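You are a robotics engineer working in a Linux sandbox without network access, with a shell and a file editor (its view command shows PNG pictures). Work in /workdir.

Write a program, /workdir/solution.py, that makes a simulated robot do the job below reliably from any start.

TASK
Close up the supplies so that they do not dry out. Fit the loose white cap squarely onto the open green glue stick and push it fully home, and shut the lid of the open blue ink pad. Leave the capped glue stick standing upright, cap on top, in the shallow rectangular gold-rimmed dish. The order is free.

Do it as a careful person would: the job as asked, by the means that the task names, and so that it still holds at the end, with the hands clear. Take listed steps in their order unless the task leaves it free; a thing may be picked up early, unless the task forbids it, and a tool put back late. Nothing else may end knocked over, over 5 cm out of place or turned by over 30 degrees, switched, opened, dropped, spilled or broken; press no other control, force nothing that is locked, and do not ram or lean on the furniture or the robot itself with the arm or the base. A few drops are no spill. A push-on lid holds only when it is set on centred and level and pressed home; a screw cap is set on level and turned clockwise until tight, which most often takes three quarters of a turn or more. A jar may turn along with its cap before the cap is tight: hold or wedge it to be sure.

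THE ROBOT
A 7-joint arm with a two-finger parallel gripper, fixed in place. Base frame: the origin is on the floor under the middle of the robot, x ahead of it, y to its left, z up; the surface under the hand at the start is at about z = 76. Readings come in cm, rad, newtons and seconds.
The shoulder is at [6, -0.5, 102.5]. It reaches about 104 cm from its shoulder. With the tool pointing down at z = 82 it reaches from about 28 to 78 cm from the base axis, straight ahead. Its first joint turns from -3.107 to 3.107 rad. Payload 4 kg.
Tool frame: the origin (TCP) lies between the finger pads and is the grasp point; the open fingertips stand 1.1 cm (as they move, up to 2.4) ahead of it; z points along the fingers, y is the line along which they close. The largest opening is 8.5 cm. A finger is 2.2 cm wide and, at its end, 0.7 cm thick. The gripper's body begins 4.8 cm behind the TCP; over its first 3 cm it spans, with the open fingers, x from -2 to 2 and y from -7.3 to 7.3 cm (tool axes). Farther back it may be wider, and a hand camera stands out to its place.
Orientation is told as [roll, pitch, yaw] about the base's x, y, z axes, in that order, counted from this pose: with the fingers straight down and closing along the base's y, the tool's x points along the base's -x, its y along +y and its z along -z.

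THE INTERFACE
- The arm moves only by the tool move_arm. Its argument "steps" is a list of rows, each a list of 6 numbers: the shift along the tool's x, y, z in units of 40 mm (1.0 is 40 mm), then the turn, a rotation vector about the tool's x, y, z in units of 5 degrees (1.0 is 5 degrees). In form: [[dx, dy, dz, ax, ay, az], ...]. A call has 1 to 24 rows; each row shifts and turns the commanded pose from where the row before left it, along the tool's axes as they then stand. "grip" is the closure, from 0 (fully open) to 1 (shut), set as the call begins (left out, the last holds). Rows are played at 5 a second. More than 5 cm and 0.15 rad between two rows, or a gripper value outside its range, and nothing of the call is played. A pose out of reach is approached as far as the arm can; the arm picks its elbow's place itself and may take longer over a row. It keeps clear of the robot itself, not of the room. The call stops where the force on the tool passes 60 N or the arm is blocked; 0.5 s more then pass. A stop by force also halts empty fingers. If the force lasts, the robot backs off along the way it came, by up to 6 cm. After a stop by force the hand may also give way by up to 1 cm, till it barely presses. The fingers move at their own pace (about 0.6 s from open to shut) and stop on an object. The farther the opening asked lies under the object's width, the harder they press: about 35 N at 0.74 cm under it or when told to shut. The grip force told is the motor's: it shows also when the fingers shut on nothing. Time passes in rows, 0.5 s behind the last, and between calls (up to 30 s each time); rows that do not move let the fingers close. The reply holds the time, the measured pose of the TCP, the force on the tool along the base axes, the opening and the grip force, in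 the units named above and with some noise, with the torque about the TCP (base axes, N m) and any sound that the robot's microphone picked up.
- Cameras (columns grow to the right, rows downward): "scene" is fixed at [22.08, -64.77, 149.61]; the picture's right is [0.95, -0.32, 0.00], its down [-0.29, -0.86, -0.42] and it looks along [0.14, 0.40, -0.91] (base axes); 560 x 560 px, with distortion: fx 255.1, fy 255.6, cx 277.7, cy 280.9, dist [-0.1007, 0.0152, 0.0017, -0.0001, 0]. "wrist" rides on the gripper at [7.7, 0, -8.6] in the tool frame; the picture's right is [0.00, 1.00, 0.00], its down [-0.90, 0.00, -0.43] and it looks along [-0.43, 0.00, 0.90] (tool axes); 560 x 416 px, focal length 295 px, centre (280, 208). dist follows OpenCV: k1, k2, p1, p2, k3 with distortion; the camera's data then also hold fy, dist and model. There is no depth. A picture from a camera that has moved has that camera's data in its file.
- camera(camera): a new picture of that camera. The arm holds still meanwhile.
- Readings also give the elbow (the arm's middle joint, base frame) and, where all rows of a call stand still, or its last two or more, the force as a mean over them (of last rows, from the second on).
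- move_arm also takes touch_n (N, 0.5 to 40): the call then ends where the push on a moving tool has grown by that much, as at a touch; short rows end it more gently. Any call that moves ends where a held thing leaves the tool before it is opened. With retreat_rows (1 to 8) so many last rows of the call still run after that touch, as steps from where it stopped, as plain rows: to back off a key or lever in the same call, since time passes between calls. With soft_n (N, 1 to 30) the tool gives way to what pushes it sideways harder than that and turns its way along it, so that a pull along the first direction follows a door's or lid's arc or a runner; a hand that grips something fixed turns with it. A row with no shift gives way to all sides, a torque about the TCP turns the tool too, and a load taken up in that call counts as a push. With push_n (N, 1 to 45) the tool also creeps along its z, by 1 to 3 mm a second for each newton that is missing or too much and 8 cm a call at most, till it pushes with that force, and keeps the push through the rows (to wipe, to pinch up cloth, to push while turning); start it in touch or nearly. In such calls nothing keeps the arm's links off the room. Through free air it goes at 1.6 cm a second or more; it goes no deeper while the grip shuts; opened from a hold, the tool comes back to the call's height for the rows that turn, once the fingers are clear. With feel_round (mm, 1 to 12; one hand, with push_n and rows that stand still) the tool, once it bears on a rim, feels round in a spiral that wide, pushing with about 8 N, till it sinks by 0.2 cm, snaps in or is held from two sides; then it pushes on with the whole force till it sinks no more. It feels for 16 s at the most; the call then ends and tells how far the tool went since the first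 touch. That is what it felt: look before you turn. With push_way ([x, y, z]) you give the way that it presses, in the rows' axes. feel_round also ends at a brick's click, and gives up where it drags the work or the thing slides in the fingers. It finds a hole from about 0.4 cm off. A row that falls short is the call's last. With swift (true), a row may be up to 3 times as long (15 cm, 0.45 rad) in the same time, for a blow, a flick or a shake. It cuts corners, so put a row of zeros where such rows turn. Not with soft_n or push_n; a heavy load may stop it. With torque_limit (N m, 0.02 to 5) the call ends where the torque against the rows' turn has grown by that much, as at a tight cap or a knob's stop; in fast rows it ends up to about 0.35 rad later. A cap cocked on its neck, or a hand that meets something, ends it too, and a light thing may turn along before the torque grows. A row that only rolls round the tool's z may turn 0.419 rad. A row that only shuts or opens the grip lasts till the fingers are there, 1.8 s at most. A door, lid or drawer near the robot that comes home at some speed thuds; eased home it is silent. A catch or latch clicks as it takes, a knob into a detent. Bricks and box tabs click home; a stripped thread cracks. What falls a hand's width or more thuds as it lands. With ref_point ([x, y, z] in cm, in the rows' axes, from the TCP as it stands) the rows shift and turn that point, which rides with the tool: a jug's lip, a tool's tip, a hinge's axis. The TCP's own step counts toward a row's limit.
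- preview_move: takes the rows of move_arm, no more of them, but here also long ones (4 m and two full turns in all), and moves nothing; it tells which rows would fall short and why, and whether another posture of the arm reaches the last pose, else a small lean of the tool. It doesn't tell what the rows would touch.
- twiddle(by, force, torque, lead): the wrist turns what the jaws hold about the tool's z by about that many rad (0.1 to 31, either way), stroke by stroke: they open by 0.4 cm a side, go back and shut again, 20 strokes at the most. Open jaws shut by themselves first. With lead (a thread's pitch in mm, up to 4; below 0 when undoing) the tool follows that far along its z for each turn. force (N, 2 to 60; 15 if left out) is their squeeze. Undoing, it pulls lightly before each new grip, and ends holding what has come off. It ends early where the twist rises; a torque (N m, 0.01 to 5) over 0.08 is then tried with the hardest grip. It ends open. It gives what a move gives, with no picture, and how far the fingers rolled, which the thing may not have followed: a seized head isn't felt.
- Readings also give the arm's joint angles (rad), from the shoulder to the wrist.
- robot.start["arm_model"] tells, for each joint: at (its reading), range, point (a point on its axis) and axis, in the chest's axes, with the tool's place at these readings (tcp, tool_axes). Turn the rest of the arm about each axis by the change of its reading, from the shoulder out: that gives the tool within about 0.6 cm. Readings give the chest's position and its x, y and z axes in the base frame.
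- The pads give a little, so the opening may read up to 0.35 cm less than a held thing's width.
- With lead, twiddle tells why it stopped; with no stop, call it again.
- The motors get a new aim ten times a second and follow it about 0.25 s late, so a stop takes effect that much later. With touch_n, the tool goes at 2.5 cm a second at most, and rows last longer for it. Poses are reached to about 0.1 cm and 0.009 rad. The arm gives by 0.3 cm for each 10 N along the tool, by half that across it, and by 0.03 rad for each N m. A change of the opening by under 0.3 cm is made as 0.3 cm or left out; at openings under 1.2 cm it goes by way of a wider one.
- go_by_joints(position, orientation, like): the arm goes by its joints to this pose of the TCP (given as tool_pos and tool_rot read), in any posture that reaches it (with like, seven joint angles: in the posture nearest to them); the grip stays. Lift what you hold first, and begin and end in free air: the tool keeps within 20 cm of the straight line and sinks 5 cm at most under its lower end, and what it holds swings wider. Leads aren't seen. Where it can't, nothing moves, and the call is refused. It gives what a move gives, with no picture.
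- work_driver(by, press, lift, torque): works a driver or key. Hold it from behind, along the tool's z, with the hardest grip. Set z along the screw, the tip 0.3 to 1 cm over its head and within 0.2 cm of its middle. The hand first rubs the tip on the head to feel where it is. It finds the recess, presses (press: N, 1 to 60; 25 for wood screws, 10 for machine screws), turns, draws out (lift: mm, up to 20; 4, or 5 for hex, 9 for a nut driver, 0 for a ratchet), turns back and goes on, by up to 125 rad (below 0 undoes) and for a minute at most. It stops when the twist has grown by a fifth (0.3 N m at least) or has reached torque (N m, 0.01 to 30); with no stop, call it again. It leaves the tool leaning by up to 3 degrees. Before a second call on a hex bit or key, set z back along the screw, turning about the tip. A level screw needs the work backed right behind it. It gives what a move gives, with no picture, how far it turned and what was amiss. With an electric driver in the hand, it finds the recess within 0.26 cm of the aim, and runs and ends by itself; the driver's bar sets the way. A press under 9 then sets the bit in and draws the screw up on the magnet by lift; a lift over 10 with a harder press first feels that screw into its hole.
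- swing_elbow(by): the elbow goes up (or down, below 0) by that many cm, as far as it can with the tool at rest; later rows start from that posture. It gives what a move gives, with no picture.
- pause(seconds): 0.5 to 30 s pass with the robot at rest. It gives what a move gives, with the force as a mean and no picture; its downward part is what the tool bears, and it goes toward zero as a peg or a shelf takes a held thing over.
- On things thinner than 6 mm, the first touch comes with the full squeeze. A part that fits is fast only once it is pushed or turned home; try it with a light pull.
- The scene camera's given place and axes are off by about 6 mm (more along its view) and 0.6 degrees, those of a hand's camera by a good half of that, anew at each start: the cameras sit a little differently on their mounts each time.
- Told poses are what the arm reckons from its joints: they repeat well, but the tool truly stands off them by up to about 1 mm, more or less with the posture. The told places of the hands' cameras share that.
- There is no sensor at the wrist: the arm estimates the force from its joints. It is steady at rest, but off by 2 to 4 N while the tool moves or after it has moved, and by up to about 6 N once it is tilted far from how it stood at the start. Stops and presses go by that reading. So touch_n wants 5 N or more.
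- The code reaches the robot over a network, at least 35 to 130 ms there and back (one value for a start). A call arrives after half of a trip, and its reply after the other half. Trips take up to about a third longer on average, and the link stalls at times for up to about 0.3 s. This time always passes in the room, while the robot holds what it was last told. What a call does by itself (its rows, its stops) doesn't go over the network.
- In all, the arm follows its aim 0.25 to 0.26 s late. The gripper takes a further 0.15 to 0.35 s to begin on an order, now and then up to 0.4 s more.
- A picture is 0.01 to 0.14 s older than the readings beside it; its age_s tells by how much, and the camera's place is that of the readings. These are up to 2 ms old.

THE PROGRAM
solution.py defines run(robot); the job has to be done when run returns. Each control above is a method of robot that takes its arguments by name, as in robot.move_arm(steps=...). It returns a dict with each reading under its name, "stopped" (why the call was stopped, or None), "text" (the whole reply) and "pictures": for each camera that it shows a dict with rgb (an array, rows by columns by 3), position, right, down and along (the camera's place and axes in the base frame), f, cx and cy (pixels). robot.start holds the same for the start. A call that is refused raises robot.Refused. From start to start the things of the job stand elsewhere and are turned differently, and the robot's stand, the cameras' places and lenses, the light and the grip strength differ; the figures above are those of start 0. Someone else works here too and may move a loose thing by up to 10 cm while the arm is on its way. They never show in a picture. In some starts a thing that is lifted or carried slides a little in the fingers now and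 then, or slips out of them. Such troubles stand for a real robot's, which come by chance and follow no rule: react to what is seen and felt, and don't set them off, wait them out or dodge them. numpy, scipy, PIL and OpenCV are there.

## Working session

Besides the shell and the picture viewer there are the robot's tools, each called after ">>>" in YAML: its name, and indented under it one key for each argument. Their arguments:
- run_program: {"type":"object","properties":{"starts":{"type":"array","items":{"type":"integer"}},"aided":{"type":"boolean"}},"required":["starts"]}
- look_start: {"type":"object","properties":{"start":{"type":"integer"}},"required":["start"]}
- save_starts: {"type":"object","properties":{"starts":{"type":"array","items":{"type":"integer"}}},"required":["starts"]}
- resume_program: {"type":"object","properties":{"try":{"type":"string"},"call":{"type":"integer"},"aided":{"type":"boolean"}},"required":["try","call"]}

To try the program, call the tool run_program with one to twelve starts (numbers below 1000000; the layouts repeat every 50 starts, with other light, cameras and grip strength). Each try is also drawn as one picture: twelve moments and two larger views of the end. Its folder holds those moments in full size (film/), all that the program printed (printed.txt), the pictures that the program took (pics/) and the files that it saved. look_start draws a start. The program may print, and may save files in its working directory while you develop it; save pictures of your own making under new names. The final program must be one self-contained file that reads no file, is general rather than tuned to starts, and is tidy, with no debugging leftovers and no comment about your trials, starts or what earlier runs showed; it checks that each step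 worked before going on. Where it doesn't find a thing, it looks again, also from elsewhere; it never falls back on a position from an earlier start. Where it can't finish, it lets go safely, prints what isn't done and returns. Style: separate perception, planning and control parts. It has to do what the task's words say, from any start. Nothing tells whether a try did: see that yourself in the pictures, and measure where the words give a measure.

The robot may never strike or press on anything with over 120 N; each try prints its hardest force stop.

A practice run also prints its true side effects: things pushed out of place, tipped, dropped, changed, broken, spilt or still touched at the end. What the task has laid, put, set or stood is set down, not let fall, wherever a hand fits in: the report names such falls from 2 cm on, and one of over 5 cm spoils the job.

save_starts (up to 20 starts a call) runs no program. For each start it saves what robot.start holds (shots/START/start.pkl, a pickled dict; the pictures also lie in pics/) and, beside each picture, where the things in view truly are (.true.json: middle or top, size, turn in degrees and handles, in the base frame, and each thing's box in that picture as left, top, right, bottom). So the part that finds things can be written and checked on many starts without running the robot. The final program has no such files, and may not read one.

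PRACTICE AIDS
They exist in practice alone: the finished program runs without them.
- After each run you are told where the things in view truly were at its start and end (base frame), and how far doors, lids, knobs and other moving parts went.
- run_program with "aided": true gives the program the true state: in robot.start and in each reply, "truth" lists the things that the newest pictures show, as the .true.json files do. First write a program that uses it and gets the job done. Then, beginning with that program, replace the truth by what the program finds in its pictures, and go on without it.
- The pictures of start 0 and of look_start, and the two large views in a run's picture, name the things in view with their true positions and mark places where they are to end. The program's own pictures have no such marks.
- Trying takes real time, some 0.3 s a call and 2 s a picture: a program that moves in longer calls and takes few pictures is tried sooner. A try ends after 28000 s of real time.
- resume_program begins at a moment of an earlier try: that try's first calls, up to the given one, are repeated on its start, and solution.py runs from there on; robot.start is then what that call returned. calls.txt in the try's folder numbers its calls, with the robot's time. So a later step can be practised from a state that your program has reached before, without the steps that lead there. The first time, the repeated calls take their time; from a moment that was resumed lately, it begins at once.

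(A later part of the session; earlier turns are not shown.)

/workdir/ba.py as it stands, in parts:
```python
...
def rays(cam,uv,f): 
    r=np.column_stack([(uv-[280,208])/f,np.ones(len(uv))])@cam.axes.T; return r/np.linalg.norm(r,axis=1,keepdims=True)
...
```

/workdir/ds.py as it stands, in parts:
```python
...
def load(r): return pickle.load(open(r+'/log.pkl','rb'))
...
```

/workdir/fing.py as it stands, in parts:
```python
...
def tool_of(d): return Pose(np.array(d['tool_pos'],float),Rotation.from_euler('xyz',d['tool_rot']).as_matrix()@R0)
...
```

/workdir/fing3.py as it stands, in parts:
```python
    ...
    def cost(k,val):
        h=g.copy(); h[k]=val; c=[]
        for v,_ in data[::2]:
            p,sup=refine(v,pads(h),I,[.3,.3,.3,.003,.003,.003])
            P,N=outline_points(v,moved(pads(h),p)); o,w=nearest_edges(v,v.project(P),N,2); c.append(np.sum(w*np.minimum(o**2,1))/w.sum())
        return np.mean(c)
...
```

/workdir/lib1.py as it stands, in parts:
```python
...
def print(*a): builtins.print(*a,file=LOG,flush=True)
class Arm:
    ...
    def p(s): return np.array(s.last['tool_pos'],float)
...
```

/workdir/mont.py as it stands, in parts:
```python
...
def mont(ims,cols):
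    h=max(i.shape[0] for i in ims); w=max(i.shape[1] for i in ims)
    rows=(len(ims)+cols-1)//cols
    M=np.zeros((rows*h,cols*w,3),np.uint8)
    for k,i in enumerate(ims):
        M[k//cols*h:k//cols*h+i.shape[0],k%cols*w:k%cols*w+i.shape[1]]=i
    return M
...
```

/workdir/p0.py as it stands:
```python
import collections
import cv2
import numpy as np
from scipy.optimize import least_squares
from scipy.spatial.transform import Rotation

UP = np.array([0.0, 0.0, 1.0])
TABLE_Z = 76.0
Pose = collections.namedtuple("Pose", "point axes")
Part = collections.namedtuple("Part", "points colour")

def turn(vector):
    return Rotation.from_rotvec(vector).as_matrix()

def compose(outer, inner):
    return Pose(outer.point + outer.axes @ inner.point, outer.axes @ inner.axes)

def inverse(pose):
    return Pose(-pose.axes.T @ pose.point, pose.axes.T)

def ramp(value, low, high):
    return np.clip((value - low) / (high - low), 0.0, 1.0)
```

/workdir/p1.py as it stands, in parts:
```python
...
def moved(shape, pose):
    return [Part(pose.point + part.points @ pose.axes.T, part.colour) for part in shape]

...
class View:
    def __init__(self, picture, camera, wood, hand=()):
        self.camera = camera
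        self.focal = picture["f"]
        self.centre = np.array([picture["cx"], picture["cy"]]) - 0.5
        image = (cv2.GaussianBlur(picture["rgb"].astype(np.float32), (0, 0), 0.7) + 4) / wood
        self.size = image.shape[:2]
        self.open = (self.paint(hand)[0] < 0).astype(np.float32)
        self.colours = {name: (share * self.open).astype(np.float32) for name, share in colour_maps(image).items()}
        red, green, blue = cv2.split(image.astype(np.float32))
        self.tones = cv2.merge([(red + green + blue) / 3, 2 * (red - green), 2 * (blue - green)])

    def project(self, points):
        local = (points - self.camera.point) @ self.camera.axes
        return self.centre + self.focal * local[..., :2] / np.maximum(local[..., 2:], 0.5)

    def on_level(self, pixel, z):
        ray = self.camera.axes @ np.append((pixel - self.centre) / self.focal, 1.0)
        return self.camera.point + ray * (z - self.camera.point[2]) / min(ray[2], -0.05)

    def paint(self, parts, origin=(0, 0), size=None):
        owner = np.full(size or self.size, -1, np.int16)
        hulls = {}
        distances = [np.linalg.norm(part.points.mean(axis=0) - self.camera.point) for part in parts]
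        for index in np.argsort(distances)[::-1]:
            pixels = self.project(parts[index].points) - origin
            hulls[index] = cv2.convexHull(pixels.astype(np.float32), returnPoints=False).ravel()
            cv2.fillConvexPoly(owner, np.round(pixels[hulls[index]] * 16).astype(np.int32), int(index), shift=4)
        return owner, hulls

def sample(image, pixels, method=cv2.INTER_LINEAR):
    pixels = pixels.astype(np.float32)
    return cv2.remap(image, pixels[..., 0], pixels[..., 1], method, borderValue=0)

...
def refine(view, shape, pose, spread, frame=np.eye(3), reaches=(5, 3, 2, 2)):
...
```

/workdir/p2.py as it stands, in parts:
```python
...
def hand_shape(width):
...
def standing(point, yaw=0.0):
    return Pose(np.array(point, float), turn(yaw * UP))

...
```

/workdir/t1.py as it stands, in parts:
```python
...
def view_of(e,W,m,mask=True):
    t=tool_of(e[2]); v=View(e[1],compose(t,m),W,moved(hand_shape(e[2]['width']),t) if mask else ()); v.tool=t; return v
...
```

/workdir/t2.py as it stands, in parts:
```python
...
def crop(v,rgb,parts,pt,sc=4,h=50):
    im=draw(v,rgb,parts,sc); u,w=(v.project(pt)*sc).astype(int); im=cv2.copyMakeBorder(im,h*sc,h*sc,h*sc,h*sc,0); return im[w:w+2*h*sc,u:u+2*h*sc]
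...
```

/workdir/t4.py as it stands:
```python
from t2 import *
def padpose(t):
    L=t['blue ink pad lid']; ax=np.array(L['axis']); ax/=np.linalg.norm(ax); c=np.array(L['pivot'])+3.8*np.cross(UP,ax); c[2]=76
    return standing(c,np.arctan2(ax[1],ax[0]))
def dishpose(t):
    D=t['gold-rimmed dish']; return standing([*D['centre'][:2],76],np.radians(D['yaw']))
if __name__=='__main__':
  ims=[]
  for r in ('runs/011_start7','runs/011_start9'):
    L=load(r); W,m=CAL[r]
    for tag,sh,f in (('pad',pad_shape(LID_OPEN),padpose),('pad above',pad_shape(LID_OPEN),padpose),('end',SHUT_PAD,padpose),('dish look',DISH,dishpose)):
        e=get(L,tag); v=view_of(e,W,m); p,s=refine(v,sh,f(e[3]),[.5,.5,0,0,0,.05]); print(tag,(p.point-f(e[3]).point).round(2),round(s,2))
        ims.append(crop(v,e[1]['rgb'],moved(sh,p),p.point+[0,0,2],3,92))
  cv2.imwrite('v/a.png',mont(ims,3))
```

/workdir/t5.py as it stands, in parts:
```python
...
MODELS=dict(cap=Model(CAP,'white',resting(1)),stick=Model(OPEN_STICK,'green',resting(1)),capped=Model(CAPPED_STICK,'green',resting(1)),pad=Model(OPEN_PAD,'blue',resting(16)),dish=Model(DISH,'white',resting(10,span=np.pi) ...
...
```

```bash
cd /workdir; cat o1.txt o2.txt; ps aux | grep t5 | head
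```

```text
start1  | 0.72 0.82 e0.1 F 0.63 0.57 0.6s| 0.91 1.00 e0.1 F 0.45 0.43 0.5s
start11 | 0.78 0.84 e0.1 F 0.47 0.68 0.5s| 0.94 1.00 e0.1 F 0.46 0.28 0.4s
start2  | 0.78 0.85 e0.1 F 0.60 0.71 0.5s| 0.95 1.00 e0.1 F 0.76 0.66 0.4s
start29 | 0.75 0.81 e0.0 F 0.60 0.40 0.5s| 0.92 1.00 e0.0 F 0.39 0.37 0.4s
start4  | 0.77 0.86 e0.1 F 0.64 0.73 0.5s| 0.94 1.00 e0.0 F 0.39 0.38 0.4s
start5  | 0.72 0.85 e0.2 F 0.60 0.66 0.5s| 0.92 1.00 e0.1 F 0.45 0.24 0.4s
start15 | 0.77 0.80 e0.3 F 0.57 0.69 0.4s| ---- ---- ---- F 0.48 0.70 0.5s| 0.92 0.99 e0.2 F 0.52 0.28 0.4s| ---- ---- ---- F 0.48 0.52 0.7s
start21 | 0.71 0.84 e0.1 F 0.63 0.48 0.5s| 0.61 0.81 e0.1 F 0.39 0.51 0.6s| 0.93 1.00 e0.0 F 0.72 0.75 0.6s| ---- ---- ---- F 0.55 0.54 0.8s
start25 | 0.69 0.84 e0.1 F 0.50 0.80 0.6s| ---- ---- ---- F 0.53 0.32 0.7s| 0.94 1.00 e0.1 F 0.73 0.56 0.5s| ---- ---- ---- F 0.43 0.59 0.7s
start40 | 0.75 0.83 e0.1 F 0.60 0.74 0.6s| ---- ---- ---- F 0.53 0.57 0.5s| 0.94 1.00 e0.1 F 0.46 0.45 0.4s| ---- ---- ---- F 0.53 0.56 0.6s
start41 | 0.78 0.81 e0.3 F 0.55 0.69 0.5s| ---- ---- ---- F 0.36 0.60 0.7s| 0.91 1.00 e0.2 F 0.43 0.44 0.6s| ---- ---- ---- F 0.55 0.39 0.8s
start6  | 0.70 0.87 e0.1 F 0.48 0.67 0.7s| ---- ---- ---- F 0.49 0.58 0.8s| 0.92 1.00 e0.1 F 0.42 0.30 0.6s| ---- ---- ---- F 0.55 0.54 0.8s
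start7  | 0.68 0.84 e0.1 F 0.62 0.43 0.6s| ---- ---- ---- F 0.51 0.46 0.7s| 0.89 1.00 e0.1 F 0.51 0.96 0.5s| ---- ---- ---- F 0.48 0.45 0.6s
start79 | 0.79 0.86 e0.2 F 0.62 0.54 0.5s| ---- ---- ---- F 0.49 0.58 0.6s| 0.95 1.00 e0.1 F 0.52 0.30 0.4s| ---- ---- ---- F 0.43 0.70 0.7s
start8  | 0.73 0.83 e0.1 F 0.53 0.44 0.5s| ---- ---- ---- F 0.49 0.45 0.5s| 0.91 1.00 e0.1 F 0.40 0.36 0.4s| ---- ---- ---- F 0.58 0.56 0.7s
start9  | 0.81 0.90 e0.2 F 0.44 0.55 0.4s| ---- ---- ---- F 0.42 0.48 0.6s| 0.96 1.00 e0.1 F 0.71 0.59 0.4s| ---- ---- ---- F 0.53 0.45 0.7s
start1  | 0.83 0.71 e0.2             0.1s| 0.73 0.89 e0.2             0.2s
start11 | 0.68 0.74 e0.1             0.1s| ---- ---- ----             0.0s
start2  | 0.69 0.74 e0.1             0.2s| 0.87 0.74 e0.1             0.2s
start29 | 0.70 0.66 e0.0             0.2s| ---- ---- ----             0.0s
start4  | 0.85 0.77 e0.1 F 0.33 0.27 0.3s| 0.41 0.85 e0.1             0.1s
start5  | 0.78 0.74 e0.2             0.1s| ---- ---- ----             0.0s
start15 | 0.62 0.79 e0.4             0.1s| 0.85 0.79 e0.3             0.1s| ---- ---- ----             0.0s| ---- ---- ---- F 0.50 0.40 0.7s
start21 | 0.82 0.78 e0.0             0.1s| 0.64 0.70 e0.0             0.1s| 0.64 0.64 e0.1             0.2s| ---- ---- ---- F 0.60 0.42 0.7s
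start25 | 0.64 0.62 e0.2             0.1s| 0.83 0.73 e0.1             0.1s| 0.87 0.77 e0.1             0.1s| ---- ---- ---- F 0.32 0.66 0.6s
start40 | 0.74 0.74 e0.1 F 0.35 0.27 0.3s| 0.86 0.70 e0.1             0.1s| ---- ---- ----             0.0s| ---- ---- ---- F 0.60 0.44 0.6s
start41 | 0.78 0.75 e0.1             0.1s| 0.73 0.56 e0.1             0.1s| ---- ---- ----             0.0s| ---- ---- ---- F 0.61 0.36 0.7s
start6  | 0.69 0.72 e0.2             0.1s| 0.84 0.72 e0.1             0.2s| 0.36 0.85 e0.0             0.2s| ---- ---- ---- F 0.59 0.40 0.7s
start7  | 0.70 0.75 e0.2 F 0.33 0.23 0.3s| 0.90 0.73 e0.0             0.1s| 0.84 0.84 e0.1             0.1s| ---- ---- ---- F 0.32 0.63 0.6s
start79 | 0.69 0.77 e0.0             0.1s| 0.87 0.80 e0.3             0.1s| ---- ---- ----             0.0s| ---- ---- ---- F 0.61 0.47 0.8s
start8  | 0.54 0.69 e0.1 F 0.34 0.25 0.3s| 0.87 0.76 e0.0             0.1s| 0.56 0.73 e0.1             0.1s| ---- ---- ---- F 0.32 0.62 0.7s
start9  | 0.81 0.64 e0.1             0.1s| 0.85 0.76 e0.2             0.2s| 0.88 0.74 e0.2             0.2s| ---- ---- ---- F 0.60 0.47 0.8s
start1  | 0.89 0.69 e0.1             1.1s| 0.89 0.78 e0.1             3.8s
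start11 | 0.90 0.75 e0.2             0.9s| 0.91 0.82 e0.2             3.1s
start2  | 0.87 0.78 e0.2             1.4s| 0.87 0.86 e0.0             4.9s
start29 | 0.87 0.67 e0.1             1.0s
start4  | 0.87 0.69 e0.2             1.4s| 0.92 0.78 e0.0             3.8s
start5  | 0.90 0.69 e0.3             1.1s| 0.91 0.74 e0.2             3.8s
start15 | 0.88 0.65 e0.4             0.7s| 0.84 0.60 e0.2             2.1s| 0.90 0.76 e0.2             3.1s
start21 | 0.54 0.72 e0.1             0.9s| ---- ---- ---- F 0.45 0.41 1.2s| 0.91 0.81 e0.0             4.1s
start25 | 0.87 0.78 e0.2             0.9s| 0.83 0.75 e0.3             1.9s| 0.92 0.82 e0.2             3.3s
start40 | 0.87 0.73 e0.2             1.1s| 0.83 0.83 e0.1             2.7s| 0.91 0.88 e0.1             4.1s
start41 | 0.90 0.65 e0.3             1.3s| 0.89 0.63 e0.2             2.5s| 0.87 0.77 e0.1             4.0s
start6  | 0.82 0.70 e0.3             0.9s| 0.74 0.73 e0.2             2.7s| 0.89 0.81 e0.1             3.3s
start7  | 0.87 0.66 e0.0             1.1s| 0.84 0.77 e0.1             2.6s| 0.89 0.77 e0.1             3.9s
start79 | 0.90 0.72 e0.3             1.5s| 0.88 0.66 e0.2             3.7s| 0.88 0.83 e0.2             3.9s
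start8  | 0.87 0.67 e0.2             1.2s| 0.83 0.77 e0.1             2.4s| 0.88 0.74 e0.1             3.2s
start9  | 0.92 0.75 e0.1             1.4s| 0.91 0.78 e0.1             2.7s| 0.90 0.83 e0.2             3.7s
agent     2783  0.0  0.0   4320  2648 ?        S    09:12   0:00 grep t5
```

```bash
cd /workdir; kill -- -$(cat /tmp/bash_jobs.1000/80149883b0e5/pid); cat > p3.py <<'E'
from p2 import *
Model = collections.namedtuple("Model", "shape key rests")
Sighting = collections.namedtuple("Sighting", "pose score support")

def resting(count, lean=0.0, height=0.0, span=2 * np.pi):
    return [Pose(height * UP, turn(yaw * UP) @ turn([0, lean, 0])) for yaw in np.arange(count) * span / count]

def corners(shape):
    return np.vstack([part.points for part in shape])

def middle(shape, pose):
    points = corners(shape)
    return pose.point + pose.axes @ (points.min(axis=0) + points.max(axis=0)) / 2

def slide(view, shape, key, pose, leeway):
    parts = moved(shape, pose)
    centre = middle(shape, pose)
    pixels = view.project(corners(parts))
    level = int(np.clip(np.log2(np.ptp(pixels, axis=0).min() / 20 + 1e-6), 0, 3))
    scale = 2 ** level
    extent = np.ptp(pixels, axis=0) / scale
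    if extent.max() > 200:
        return pose, 0.0
    window = int(np.ceil(leeway * view.focal / np.linalg.norm(centre - view.camera.point) / scale))
    rim = int(max(2, round(0.12 * extent.min())))
    origin = np.floor(pixels.min(axis=0) / scale).astype(int) - rim - 1
    size = np.ceil(extent).astype(int) + 2 * rim + 3
    owner, _ = view.paint(parts, origin, tuple(size[::-1]), scale)
    shift = np.float32([[1, 0, window - origin[0]], [0, 1, window - origin[1]]])
    colours = {part.colour for part in parts}
    scores = 0.0
    for colour in colours:
        inside = np.array([part.colour == colour for part in parts] + [False], np.float32)[owner]
        kernel = inside / max(inside.sum(), 40)
        if colour == key:
            around = cv2.dilate(inside, cv2.getStructuringElement(cv2.MORPH_ELLIPSE, (2 * rim + 1,) * 2)) - inside
            kernel = 2 * (kernel - around / max(around.sum(), 40))
        patch = cv2.warpAffine(view.pyramids[colour][level], shift, tuple(size + 2 * window))
        scores = scores + cv2.matchTemplate(patch, kernel, cv2.TM_CCORR) / (len(colours) + 1)
    _, score, _, place = cv2.minMaxLoc(scores)
    found = view.on_level(view.project(centre) + (np.array(place) - window) * scale, centre[2])
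    return Pose(pose.point + found - centre, pose.axes), score

def search(view, model, floor=TABLE_Z, near=None, radius=0.0, least=0.25):
    height = floor + middle(model.shape, model.rests[0])[2]
    extent = np.ptp(corners(model.shape), axis=0).max()
    cell = max(2.5, extent / 3)
    marked = np.argwhere(cv2.blur(view.colours[model.key], (5, 5))[::2, ::2] > 0.5)[:, ::-1] * 2.0
    spots = view.on_level(marked, height)
    spots = spots[np.hypot(*spots[:, :2].T) < 115]
    if near is not None:
        spots = spots[np.hypot(*(spots - near)[:, :2].T) < radius + extent / 2]
    guesses = []
    for index in np.unique(np.round(spots[:, :2] / cell), axis=0):
        tries = []
        for rest in model.rests:
            start = np.append(index * cell - middle(model.shape, rest)[:2], floor)
            tries.append(slide(view, model.shape, model.key, Pose(start + rest.point, rest.axes), 0.7 * cell))
        guesses.append(max(tries, key=lambda found: found[1]))
    sightings = []
    for pose, score in sorted(guesses, key=lambda guess: -guess[1]):
        if score < least or len(sightings) >= 4:
            break
        if all(np.linalg.norm(middle(model.shape, pose) - middle(model.shape, other.pose)) > extent / 2 for other in sightings):
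            pose, _ = slide(view, model.shape, model.key, pose, 1.0)
            pose, support = refine(view, model.shape, pose, [1, 1, 0, 0, 0, 0.2 * (len(model.rests) > 1)], reaches=(8, 5, 3, 2, 2))
            sightings.append(Sighting(pose, slide(view, model.shape, model.key, pose, 0.05)[1], support))
    return sightings
E
python - <<'E'
s=open('/workdir/p1.py').read()
s=s.replace('''        red, green, blue = cv2.split''','''        self.pyramids = {name: [share] for name, share in self.colours.items()}
        for levels in self.pyramids.values():
            for _ in range(3):
                levels.append(cv2.pyrDown(levels[-1]))
        red, green, blue = cv2.split''')
s=s.replace('''        ray = self.camera.axes @ np.append((pixel - self.centre) / self.focal, 1.0)
        return self.camera.point + ray * (z - self.camera.point[2]) / min(ray[2], -0.05)''','''        rays = (pixel - self.centre) / self.focal @ self.camera.axes[:, :2].T + self.camera.axes[:, 2]
        return self.camera.point + rays * (z - self.camera.point[2]) / np.minimum(rays[..., 2:], -0.05)''')
s=s.replace('origin=(0, 0), size=None):','origin=(0, 0), size=None, scale=1):').replace('self.project(parts[index].points) - origin','self.project(parts[index].points) / scale - origin')
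open('/workdir/p1.py','w').write(s)
E
export OMP_NUM_THREADS=1; (timeout 250 python -u t5.py cap survey cap_high | head -6; timeout 100 python -u t5.py stick survey survey_near dish_look | tail -6;  timeout 100 python -u t5.py pad survey pad | tail -6; timeout 100 python -u t5.py capped released stick_far stick_near back done) > o1.txt 2>&1 & timeout 400 python -u t5.py dish survey_dish dish_look carry above_dish done > o2.txt 2>&1; wait; cat o1.txt o2.txt
```

```text
start1  | 0.72 0.82 e0.1 F 0.65 0.53 0.8s| 0.91 1.00 e0.1 F 0.46 0.44 0.6s
start11 | 0.79 0.84 e0.1 F 0.45 0.68 0.6s| 0.94 1.00 e0.1 F 0.39 0.30 0.6s
start2  | 0.79 0.85 e0.1 F 0.60 0.68 0.6s| 0.95 1.00 e0.1 F 0.77 0.63 0.5s
start29 | 0.75 0.81 e0.0 F 0.58 0.56 0.6s| 0.92 1.00 e0.0 F 0.38 0.35 0.5s
start4  | 0.77 0.83 e0.1 F 0.64 0.73 0.7s| 0.94 1.00 e0.0 F 0.39 0.37 0.4s
start5  | 0.72 0.85 e0.2 F 0.60 0.66 0.9s| 0.92 1.00 e0.1 F 0.39 0.28 0.5s
Traceback (most recent call last):
  File "/workdir/t5.py", line 17, in <module>
    print(line)
    ~~~~~^^^^^^
BrokenPipeError: [Errno 32] Broken pipe
start41 | 0.78 0.68 e0.1             0.1s| 0.70 0.58 e0.1             0.2s| ---- ---- ---- F 0.62 0.36 0.7s
start6  | 0.69 0.65 e0.2             0.1s| 0.84 0.72 e0.1             0.1s| ---- ---- ---- F 0.58 0.30 0.7s
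start7  | 0.70 0.73 e0.2 F 0.28 0.24 0.3s| 0.90 0.72 e0.0             0.2s| ---- ---- ---- F 0.61 0.34 0.9s
start79 | 0.68 0.75 e0.0             0.2s| 0.87 0.81 e0.3             0.2s| ---- ---- ---- F 0.62 0.48 0.8s
start8  | 0.54 0.68 e0.1 F 0.24 0.26 0.3s| 0.87 0.76 e0.0             0.1s| ---- ---- ---- F 0.47 0.36 0.9s
start9  | 0.81 0.64 e0.1             0.2s| 0.85 0.75 e0.2             0.2s| ---- ---- ---- F 0.33 0.70 0.9s
start41 | 0.77 0.65 e0.3             0.4s| 0.80 0.77 e0.1             0.5s
start6  | 0.73 0.72 e0.3             0.6s| 0.81 0.81 e0.1             0.4s
start7  | 0.75 0.64 e0.0 F 0.35 0.16 0.8s| 0.81 0.77 e0.1             0.6s
start79 | 0.79 0.72 e0.3             0.5s| 0.80 0.78 e0.2             0.5s
start8  | 0.76 0.67 e0.2             0.6s| 0.81 0.75 e0.1             0.5s
start9  | 0.79 0.74 e0.1 F 0.39 0.19 0.7s| 0.81 0.84 e0.2             0.6s
start1  | 0.83 0.90 e0.1             0.1s| 0.74 0.72 e0.0             0.1s| 0.70 0.71 e0.0             0.1s| 0.82 0.50 e0.3 F 0.48 0.31 0.7s| 0.72 0.67 e0.1 F 0.48 0.38 0.7s
start11 | 0.82 0.96 e0.1             0.1s| 0.78 0.80 e0.0             0.1s| 0.75 0.74 e0.1             0.1s| 0.86 0.60 e0.3 F 0.37 0.42 0.7s| 0.79 0.77 e0.0 F 0.41 0.35 0.7s
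start2  | 0.78 0.91 e0.1             0.1s| 0.81 0.84 e0.1             0.1s| 0.76 0.82 e0.1             0.1s| 0.86 0.54 e0.2 F 0.48 0.34 0.8s| 0.81 0.72 e0.1 F 0.48 0.39 0.8s
start29 
start4  | 0.82 0.96 e0.1             0.1s| 0.74 0.77 e0.1             0.2s| 0.68 0.75 e0.0             0.1s| 0.83 0.56 e0.3 F 0.46 0.34 0.8s| 0.72 0.71 e0.0 F 0.46 0.39 0.8s
start5  | 0.79 0.97 e0.2             0.1s| 0.82 0.73 e0.1             0.1s| 0.78 0.66 e0.0             0.1s| 0.87 0.55 e0.4 F 0.33 0.52 0.8s| 0.78 0.71 e0.1 F 0.48 0.35 0.5s
start15 | 0.81 0.97 e0.1             0.1s| 0.66 0.75 e0.1             0.1s| 0.62 0.64 e0.1             0.1s| 0.72 0.58 e0.3 F 0.32 0.45 0.7s| 0.61 0.74 e0.1 F 0.47 0.40 0.7s
start21 | 0.81 0.96 e0.0             0.1s| 0.77 0.81 e0.1             0.1s| 0.72 0.80 e0.1             0.1s| 0.82 0.54 e0.3 F 0.33 0.49 0.5s| 0.75 0.72 e0.0 F 0.47 0.40 0.5s
start25 | 0.78 0.90 e0.1             0.1s| 0.79 0.80 e0.2             0.1s| 0.75 0.74 e0.1             0.1s| 0.86 0.61 e0.3 F 0.29 0.69 0.6s| 0.81 0.68 e0.1 F 0.45 0.38 0.6s
start40 | 0.79 0.92 e0.1             0.1s| 0.79 0.84 e0.1             0.1s| 0.75 0.80 e0.1             0.1s| 0.85 0.55 e0.3 F 0.48 0.33 0.7s| 0.81 0.79 e0.2 F 0.48 0.39 0.6s
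start41 | 0.81 0.87 e0.1             0.1s| 0.78 0.78 e0.1             0.1s| 0.74 0.76 e0.1             0.1s| 0.86 0.56 e0.5 F 0.33 0.48 0.7s| 0.78 0.70 e0.1 F 0.49 0.41 0.7s
start6  | 0.81 0.96 e0.0             0.1s| 0.77 0.78 e0.1             0.1s| 0.72 0.72 e0.2             0.1s| 0.81 0.59 e0.2 F 0.32 0.46 0.7s| 0.73 0.68 e0.0 F 0.49 0.33 0.7s
start7  | 0.82 0.91 e0.0             0.1s| 0.72 0.71 e0.0             0.1s| 0.67 0.71 e0.0             0.1s| 0.78 0.49 e0.3 F 0.33 0.50 0.7s| 0.70 0.62 e0.1 F 0.31 0.52 0.6s
start79 | 0.82 0.89 e0.1             0.1s| 0.74 0.88 e0.1             0.1s| 0.69 0.80 e0.1             0.1s| 0.84 0.49 e0.2 F 0.47 0.31 0.6s| 0.75 0.74 e0.1 F 0.47 0.44 0.5s
start8  | 0.83 0.94 e0.0             0.1s| 0.73 0.80 e0.0             0.1s| 0.67 0.74 e0.0             0.1s| 0.79 0.51 e0.3 F 0.33 0.52 0.7s| 0.77 0.74 e0.1 F 0.48 0.41 0.6s
start9  | 0.83 0.90 e0.1             0.1s| 0.77 0.79 e0.0             0.1s| 0.74 0.78 e0.0             0.1s| 0.82 0.60 e0.2 F 0.45 0.36 0.6s| 0.75 0.80 e0.1 F 0.46 0.49 0.6s
start1  | ---- ---- ---- F 0.44 0.46 1.3s| ---- ---- ---- F 0.47 0.39 1.3s| 0.72 0.94 e0.0 F 0.53 0.34 1.6s
start11 | ---- ---- ---- F 0.46 0.41 1.9s| ---- ---- ---- F 0.29 0.49 1.2s| 0.77 0.76 e0.1 F 0.54 0.28 1.4s
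start2  | ---- ---- ---- F 0.46 0.58 1.8s| ---- ---- ---- F 0.51 0.33 1.1s| 0.73 0.79 e0.0 F 0.51 0.34 1.4s
start29 
start4  | ---- ---- ---- F 0.44 0.58 2.0s| ---- ---- ---- F 0.43 0.36 1.5s| 0.73 0.88 e0.1 F 0.52 0.34 1.9s
start5  | ---- ---- ---- F 0.47 0.59 1.9s| ---- ---- ---- F 0.36 0.49 1.2s| 0.71 0.93 e0.2 F 0.53 0.36 1.4s
start15 | 0.87 0.88 e0.6 F 0.46 0.41 2.9s| 0.87 0.91 e0.2 F 0.54 0.66 1.9s| ---- ---- ---- F 0.41 0.58 1.8s| ---- ---- ---- F 0.38 0.62 1.3s| 0.80 0.93 e0.1 F 0.35 0.40 1.6s
start21 | 0.67 1.00 e0.1 F 0.55 0.55 2.4s| 0.78 0.94 e0.0 F 0.49 0.72 1.7s| ---- ---- ---- F 0.44 0.54 1.7s| ---- ---- ---- F 0.42 0.31 1.1s| 0.73 0.79 e0.1 F 0.48 0.37 1.3s
start25 | 0.84 0.98 e0.2 F 0.44 0.36 2.7s| 0.82 0.93 e0.2 F 0.53 0.58 1.7s| ---- ---- ---- F 0.44 0.56 1.5s| ---- ---- ---- F 0.45 0.33 1.1s| 0.77 0.89 e0.2 F 0.56 0.42 1.6s
start40 | 0.77 0.88 e0.2 F 0.43 0.48 2.6s| 0.77 0.91 e0.1 F 0.48 0.85 1.8s| ---- ---- ---- F 0.43 0.63 1.5s| ---- ---- ---- F 0.35 0.40 1.1s| 0.71 0.81 e0.1 F 0.50 0.39 1.4s
start41 | 0.78 0.92 e0.4 F 0.64 0.27 2.9s| 0.80 0.91 e0.0 F 0.48 0.56 1.5s| ---- ---- ---- F 0.43 0.46 1.3s| ---- ---- ---- F 0.44 0.37 1.4s| 0.73 0.96 e0.0 F 0.52 0.27 1.7s
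start6  | 0.78 0.99 e0.4 F 0.46 0.49 2.4s| 0.78 0.91 e0.1 F 0.48 0.78 1.5s| ---- ---- ---- F 0.40 0.63 2.2s| ---- ---- ---- F 0.43 0.31 1.4s| 0.73 0.82 e0.2 F 0.52 0.40 1.6s
start7  | 0.74 0.94 e0.2 F 0.64 0.37 2.3s| 0.80 0.89 e0.1 F 0.48 0.67 1.5s| ---- ---- ---- F 0.44 0.48 1.9s| ---- ---- ---- F 0.46 0.32 1.1s| 0.73 0.93 e0.1 F 0.52 0.35 1.4s
start79 | 0.78 0.89 e0.5 F 0.44 0.62 2.9s| 0.80 0.97 e0.1 F 0.49 0.73 1.9s| ---- ---- ---- F 0.44 0.56 1.5s| ---- ---- ---- F 0.37 0.41 1.2s| 0.73 0.82 e0.2 F 0.49 0.47 1.5s
start8  | 0.74 0.93 e0.1 F 0.63 0.35 2.7s| 0.80 0.88 e0.1 F 0.43 0.41 1.7s| ---- ---- ---- F 0.43 0.51 1.4s| ---- ---- ---- F 0.50 0.33 1.1s| 0.73 0.94 e0.0 F 0.45 0.51 1.8s
start9  | 0.71 0.91 e0.2 F 0.60 0.27 3.0s| 0.78 0.80 e0.1 F 0.49 0.79 1.7s| ---- ---- ---- F 0.46 0.74 1.5s| ---- ---- ---- F 0.51 0.34 1.3s| 0.72 0.82 e0.0 F 0.55 0.44 1.4s
```

```bash
cd /workdir; cat > t6.py <<'E'
from t5 import *
np.set_printoptions(suppress=True,precision=2)
def in_hand(view,shape,held):
    tool=view.tool; pose=compose(tool,held); pivot=tool.point+0.6*tool.axes[:,2]
    fits=[]
    for drop in (0,0.5,1.0,1.5,2.0):
        for lean in (0,-0.12,0.12):
            sw=turn(lean*tool.axes[:,1]); g=Pose(pivot+sw@(pose.point-pivot)-drop*UP,sw@pose.axes)
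            fr=np.column_stack([np.cross(tool.axes[:,1],UP),tool.axes[:,1],UP])
            fits.append(refine(view,shape,g,[.6,.05,.6,0,.1,0],fr,(8,4,2,2)))
    return max(fits,key=lambda f:f[1]),fits[0]
ims=[]
for r,(W,m) in CAL.items():
    L=load(r); a=get(L,'stick at')
    if a is None: continue
    g=np.array(a[3]['glue stick']['centre']); g[2]=76; held=compose(inverse(tool_of(a[2])),standing(g)); line=r[9:].ljust(8)
    for tag,k in (('stick up',0),('carry',0),('above dish',0)):
        e=get(L,tag,k); v=view_of(e,W,m,False); (p,s),(p0,s0)=in_hand(v,CAPPED_STICK,held)
        t=e[3]['glue stick']; c=p.point+4.15*p.axes[:,2]; nom=compose(v.tool,held).point+4.15*UP
        line+=' | s%.2f/%.2f tilt %4.1f/%2.0f dz%5.2f err%s'%(s,s0,np.degrees(np.arccos(p.axes[2,2])),t['tilt'],t['centre'][2]-nom[2],(c-t['centre']).round(1))
        if tag=='above dish' and (t['tilt']>2 or len(ims)<2): ims.append(crop(v,e[1]['rgb'],moved(CAPPED_STICK,p),p.point+[0,0,7],3,80))
    print(line)
cv2.imwrite('v/a.png',mont(ims,3))
E
cat > t7.py <<'E'
from t5 import *
np.set_printoptions(suppress=True,precision=2)
def q(v,name,near,fl=76): 
    S=search(v,MODELS[name],fl,near,3); return max([s.score*s.support for s in S]+[0])
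ims=[]
for r,(W,m) in CAL.items():
    L=load(r); line=r[9:].ljust(8)
    for tag in ('survey','survey near','stick far','released','done'):
        e=get(L,tag)
        if e is None: line+=' '*12; continue
        v=view_of(e,W,m); c=np.array(e[3]['glue stick']['centre']); fl=76.6 if tag=='done' else 76
        line+=' | %.2f %.2f'%(q(v,'stick',c,fl),q(v,'capped',c,fl))
    for tag in ('pull','over stick','rim','snapped'):
        e=get(L,tag)
        if e is None or e[2]['width']<2: continue
        t=tool_of(e[2]); cap=compose(t,Pose(np.array([0,0,2.9]),np.diag([1.,-1,-1]))); v=View(e[1],compose(t,m),W,moved(hand_shape(2.6),t)+moved(CAP,cap))
        a=refine(v,BARREL,standing(cap.point-CAP_SEAT*UP),[.1,.1,.1,0,0,0],reaches=(3,2)); b=refine(v,OPEN_STICK,standing([*cap.point[:2],76]),[.1,.1,.1,0,0,0],reaches=(3,2))
        line+=' || %.2f %.2f'%(a[1],b[1])
    print(line)
    e=get(L,'dish look')
    if e:
        v=view_of(e,W,m); d,_=refine(v,DISH,dishpose(e[3]),[1,1,0,0,0,.1])
        xs,ys=np.meshgrid(np.arange(-70,71)/10,np.arange(-50,51)/10); P=d.point+np.stack([xs,ys,0*xs+0.7],-1)@d.axes.T
        T=sample(v.tones,v.project(P)); l=T[...,0]; base=cv2.medianBlur(cv2.resize(l,None,fx=.25,fy=.25,interpolation=cv2.INTER_AREA),5); base=cv2.resize(base,l.shape[::-1])
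        cl=(np.maximum(1-l/base,0)*4)**2; cost=cv2.GaussianBlur(cl,(0,0),11)+0.004*(xs**2/2+ys**2); cost[(abs(xs)>4)|(abs(ys)>2.1)]=9
        i=np.unravel_index(cost.argmin(),cost.shape); im=np.clip(np.hstack([l*140,cl*255]),0,255).astype(np.uint8); im=cv2.cvtColor(cv2.resize(im,None,fx=2,fy=2),8); cv2.circle(im,(int(i[1]*2),int(i[0]*2)),25,(0,0,255)); ims.append(im)
cv2.imwrite('v/b.png',mont(ims,3))
E
export OMP_NUM_THREADS=1; python t6.py > o1.txt 2>&1 & python t7.py; wait; cat o1.txt; grep -h -A7 "^go.*" runs/011_start7/log.txt | grep -B6 -A3 "HEARD snap" | cut -c1-150 | head -14; grep -h -B2 -A1 "HEARD snap" runs/011_*/log.txt | cut -c1-130 | head -30
```

```text
start1   | 0.59 0.39             | 0.25 0.54 | 0.31 0.75 | 0.22 0.48 || 0.78 0.45 || 0.47 0.83 || 0.74 0.94 || 0.78 0.78
start11  | 0.51 0.10             | 0.27 0.63 | 0.33 0.78 | 0.25 0.61 || 0.77 0.72 || 0.41 0.91 || 0.69 0.94 || 0.75 0.76
start2   | 0.48 0.14             | 0.28 0.68 | 0.30 0.71 | 0.26 0.58 || 0.77 0.77 || 0.58 0.86 || 0.71 0.87 || 0.76 0.77
start29  | 0.47 0.09                                                
start4   | 0.63 0.36             | 0.26 0.57 | 0.34 0.79 | 0.26 0.51 || 0.77 0.67 || 0.47 0.85 || 0.71 0.94 || 0.79 0.78
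start5   | 0.57 0.36             | 0.26 0.59 | 0.33 0.77 | 0.26 0.56 || 0.78 0.79 || 0.49 0.86 || 0.68 0.90 || 0.81 0.79
start15  | 0.48 0.13 | 0.67 0.39 | 0.23 0.50 | 0.33 0.79 | 0.28 0.45 || 0.77 0.64 || 0.46 0.85 || 0.64 0.92 || 0.80 0.80
start21  | 0.64 0.37 | 0.45 0.20 | 0.25 0.63 | 0.34 0.78 | 0.24 0.54 || 0.55 0.54 || 0.44 0.62 || 0.52 0.60 || 0.45 0.44
start25  | 0.41 0.16 | 0.59 0.33 | 0.30 0.63 | 0.32 0.71 | 0.28 0.55 || 0.75 0.72 || 0.60 0.89 || 0.71 0.95 || 0.79 0.79
start40  | 0.54 0.29 | 0.62 0.42 | 0.27 0.66 | 0.33 0.73 | 0.27 0.64 || 0.78 0.56 || 0.48 0.92 || 0.67 0.94 || 0.78 0.78
start41  | 0.53 0.52 | 0.40 0.29 | 0.25 0.61 | 0.29 0.71 | 0.27 0.55 || 0.75 0.67 || 0.32 0.22 || 0.29 0.44 || 0.70 0.71
start6   | 0.45 0.13 | 0.61 0.34 | 0.28 0.59 | 0.33 0.78 | 0.23 0.50 || 0.75 0.65 || 0.51 0.80 || 0.67 0.96 || 0.82 0.76
start7   | 0.51 0.28 | 0.64 0.43 | 0.23 0.51 | 0.32 0.75 | 0.20 0.43 || 0.78 0.65 || 0.44 0.86 || 0.72 0.90 || 0.76 0.75
start79  | 0.51 0.13 | 0.70 0.42 | 0.28 0.65 | 0.35 0.73 | 0.26 0.55 || 0.76 0.42 || 0.56 0.58 || 0.74 0.66 || 0.76 0.77
start8   | 0.37 0.03 | 0.66 0.37 | 0.23 0.58 | 0.33 0.79 | 0.25 0.57 || 0.73 0.64 || 0.48 0.86 || 0.73 0.95 || 0.76 0.78
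start9   | 0.52 0.38 | 0.64 0.30 | 0.22 0.61 | 0.32 0.75 | 0.26 0.60 || 0.79 0.45 || 0.45 0.88 || 0.70 0.93 || 0.79 0.83
start1   | s0.84/0.84 tilt  0.4/ 1 dz-0.92 err[-0.  0.  0.] | s0.75/0.75 tilt  0.1/ 1 dz-0.93 err[ 0. -0.  0.] | s0.81/0.35 tilt  0.3/ 1 dz-0.89 err[ 0.  0. -0.]
start11  | s0.83/0.83 tilt  0.0/ 1 dz 0.00 err[-0.   0.  -0.1] | s0.92/0.91 tilt  0.2/ 0 dz-0.02 err[ 0.1  0.  -0. ] | s0.84/0.84 tilt  0.3/ 0 dz-0.06 err[-0.1  0.  -0. ]
start2   | s0.87/0.87 tilt  0.2/ 0 dz-0.10 err[-0.1  0.   0.1] | s0.87/0.87 tilt  0.2/ 1 dz-0.04 err[ 0.  0. -0.] | s0.86/0.86 tilt  0.1/ 1 dz-0.03 err[-0.   0.1 -0.1]
start4   | s0.74/0.74 tilt  0.3/ 1 dz-0.01 err[-0. -0. -0.] | s0.74/0.74 tilt  0.1/ 1 dz-0.02 err[-0. -0. -0.] | s0.77/0.76 tilt  0.4/ 1 dz-0.05 err[-0.1 -0.1 -0. ]
start5   | s0.73/0.72 tilt  0.2/ 1 dz-0.13 err[0.  0.  0.1] | s0.75/0.75 tilt  0.3/ 0 dz-0.03 err[-0.   0.1 -0. ] | s0.77/0.77 tilt  0.3/ 0 dz-0.07 err[-0.  0. -0.]
start15  | s0.73/0.72 tilt  0.4/ 1 dz-0.03 err[-0.   0.  -0.1] | s0.78/0.78 tilt  0.4/ 1 dz-0.03 err[-0.  0. -0.] | s0.66/0.63 tilt  0.1/ 1 dz-0.10 err[-0. -0. -0.]
start21  | s0.88/0.87 tilt  0.1/ 0 dz 0.03 err[-0.1  0.  -0.1] | s0.88/0.88 tilt  3.5/ 3 dz 0.03 err[ 0.   0.1 -0.1] | s0.82/0.74 tilt  3.9/ 3 dz-0.09 err[-0.1  0.  -0. ]
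start25  | s0.73/0.73 tilt  0.2/ 1 dz-0.06 err[-0.  0. -0.] | s0.82/0.81 tilt  0.0/ 1 dz-0.07 err[-0.1 -0.1 -0. ] | s0.71/0.70 tilt  0.6/ 1 dz-0.00 err[ 0.  -0.1 -0.1]
start40  | s0.75/0.74 tilt  0.8/ 1 dz-0.04 err[-0.  0. -0.] | s0.74/0.72 tilt  0.7/ 1 dz-0.05 err[ 0.  0. -0.] | s0.73/0.72 tilt  0.9/ 1 dz-0.03 err[-0.   0.  -0.1]
start41  | s0.84/0.84 tilt  0.1/ 0 dz 0.00 err[ 0.  0. -0.] | s0.89/0.89 tilt  0.8/ 0 dz 0.02 err[ 0. -0. -0.] | s0.77/0.77 tilt  0.8/ 0 dz 0.01 err[-0.  -0.  -0.1]
start6   | s0.91/0.91 tilt  0.3/ 0 dz-0.01 err[-0.   0.  -0.1] | s0.87/0.85 tilt  0.2/ 0 dz 0.06 err[-0.   0.  -0.2] | s0.84/0.83 tilt  0.0/ 0 dz 0.01 err[ 0.1  0.  -0.2]
start7   | s0.83/0.83 tilt  0.2/ 0 dz-0.03 err[ 0. -0.  0.] | s0.82/0.82 tilt  0.3/ 0 dz 0.02 err[ 0.   0.1 -0. ] | s0.80/0.80 tilt  0.6/ 0 dz-0.08 err[-0.1  0.   0. ]
start79  | s0.82/0.81 tilt  0.6/ 0 dz-0.07 err[0. 0. 0.] | s0.80/0.79 tilt  0.4/ 0 dz-0.06 err[ 0. -0.  0.] | s0.86/0.84 tilt  0.8/ 0 dz-0.06 err[ 0.1  0.  -0. ]
start8   | s0.98/0.43 tilt  7.3/ 6 dz-1.38 err[ 0.1  0.  -0.1] | s0.98/0.59 tilt  7.6/ 6 dz-1.40 err[ 0.1 -0.  -0. ] | s0.99/0.46 tilt  5.0/ 9 dz-1.41 err[-0.3  0.1 -0.2]
start9   | s0.82/0.82 tilt  0.4/ 0 dz-0.05 err[-0.1  0.   0. ] | s0.80/0.79 tilt  0.5/ 1 dz 0.06 err[-0.   0.1 -0.1] | s0.82/0.80 tilt  0.7/ 0 dz 0.02 err[ 0.1  0.  -0.1]
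  SEE over stick glue stick cap {'centre': [40.3, 6.4, 87.0], 'tilt': 0, 'foot_top_z': [85.6, 88.3]}
off [ 0.03 -0.03 -1.5 ]
go [40.27  6.43 87.3 ] err [-0.02 -0.02 -0.05] [-0.11 -0.02 -0.05] F [-0.1, 0.1, -1.3] w 2.64 28.2 t 31.2 
  SEE rim glue stick cap {'centre': [40.3, 6.4, 85.8], 'tilt': 0, 'foot_top_z': [84.4, 87.1]}
go [40.27  6.43 85.6 ] err [-0.03  0.02  0.02] [-0.13  0.09 -0.05] F [1.1, -2.2, -0.1] w 2.64 27.4 t 32.9 
  SEE on glue stick cap {'centre': [40.3, 6.4, 84.1], 'tilt': 0, 'foot_top_z': [82.7, 85.5]}
HEARD snap
go [40.27  6.43 85.1 ] err [0.02 0.   0.4 ] [-0.11 -0.02 -0.05] F [-0.8, -2.3, 8.5] w 2.64 28.1 t 34.3 
go [40.27  6.43 87.  ] err [-0.04  0.02 -0.04] [-0.11 -0.02  0.06] F [0.3, -1.6, -2.9] w 2.64 27.9 t 35.3 
  SEE pull glue stick {'centre': [40.3, 6.4, 81.7], 'tilt': 0, 'foot_top_z': [77.5, 85.8]}
  SEE on glue stick cap {'centre': [47.3, -15.1, 84.2], 'tilt': 0, 'foot_top_z': [82.8, 85.5]}
go [ 47.37 -15.13  85.2 ] err [ 0.03 -0.02  0.45] [-0.11  0.04  0.07] F [-1.9, 0.2, 9.2] w 2.64 21.0 t 34.7 
HEARD snap
go [ 47.37 -15.13  85.  ] err [ 0.03 -0.05  0.57] [0.   0.   0.07] F [-2.0, 0.5, 12.4] w 2.64 22.2 t 35.9 
--
go [ 58.99 -44.67  85.06] err [ 0.04 -0.05  0.48] [-0.1  -0.29  0.23] F [0.8, 0.8, 7.8] w 2.55 39.7 t 32.3 
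go [ 58.99 -44.67  84.86] err [ 0.05 -0.05  0.67] [-0.24 -0.47  0.23] F [0.7, 1.2, 9.7] w 2.55 39.9 t 33.5 
HEARD snap
go [ 58.99 -44.67  84.66] err [ 0.02 -0.04  0.82] [-0.18 -0.22  0.23] F [-0.2, 1.4, 12.0] w 2.55 39.8 t 34.6 
--
  SEE on glue stick cap {'centre': [55.1, 17.4, 84.1], 'tilt': 0, 'foot_top_z': [82.7, 85.5]}
go [55.11 17.31 85.08] err [0.14 0.04 0.47] [ 0.27 -0.09 -0.23] F [-4.0, 0.7, 8.8] w 2.59 25.5 t 35.7 
HEARD snap
go [55.11 17.31 84.88] err [0.09 0.06 0.54] [ 0.15 -0.07 -0.23] F [-3.6, 0.4, 10.9] w 2.59 25.2 t 36.9 
--
go [ 28.48 -26.2   85.7 ] err [0.05 0.05 0.  ] [ 0.16 -0.01 -0.07] F [-0.1, 0.5, 0.5] w 2.63 21.9 t 32.0 
  SEE on glue stick cap {'centre': [28.5, -26.1, 84.2], 'tilt': 0, 'foot_top_z': [82.8, 85.5]}
HEARD snap
go [ 28.48 -26.2   85.2 ] err [0.09 0.   0.3 ] [ 0.07 -0.09 -0.07] F [-1.5, 0.2, 9.4] w 2.63 21.3 t 33.2 
--
go [ 72.28 -29.21  84.68] err [0.01 0.03 0.8 ] [-0.02 -0.18  0.12] F [-0.9, -1.9, 9.7] w 2.64 28.9 t 35.1 
go [ 72.28 -29.21  84.48] err [0.06 0.03 0.98] [-0.06 -0.28  0.23] F [-1.5, -1.7, 11.5] w 2.64 29.3 t 36.3 
HEARD snap
go [ 72.28 -29.21  84.28] err [0.09 0.01 1.1 ] [-0.09 -0.34  0.12] F [-1.2, -1.7, 13.8] w 2.64 29.0 t 37.5 
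--
  SEE on glue stick cap {'centre': [55.7, -20.9, 84.1], 'tilt': 0, 'foot_top_z': [82.7, 85.5]}
go [ 55.82 -20.82  85.24] err [ 0.05 -0.1   0.41] [ 0.04 -0.2   0.2 ] F [-0.6, -1.3, 5.9] w 2.56 20.5 t 35.4 
HEARD snap
go [ 55.82 -20.82  85.04] err [ 0.08 -0.09  0.53] [-0.04 -0.11  0.08] F [-2.2, -1.6, 7.6] w 2.56 20.4 t 36.5 
--
```

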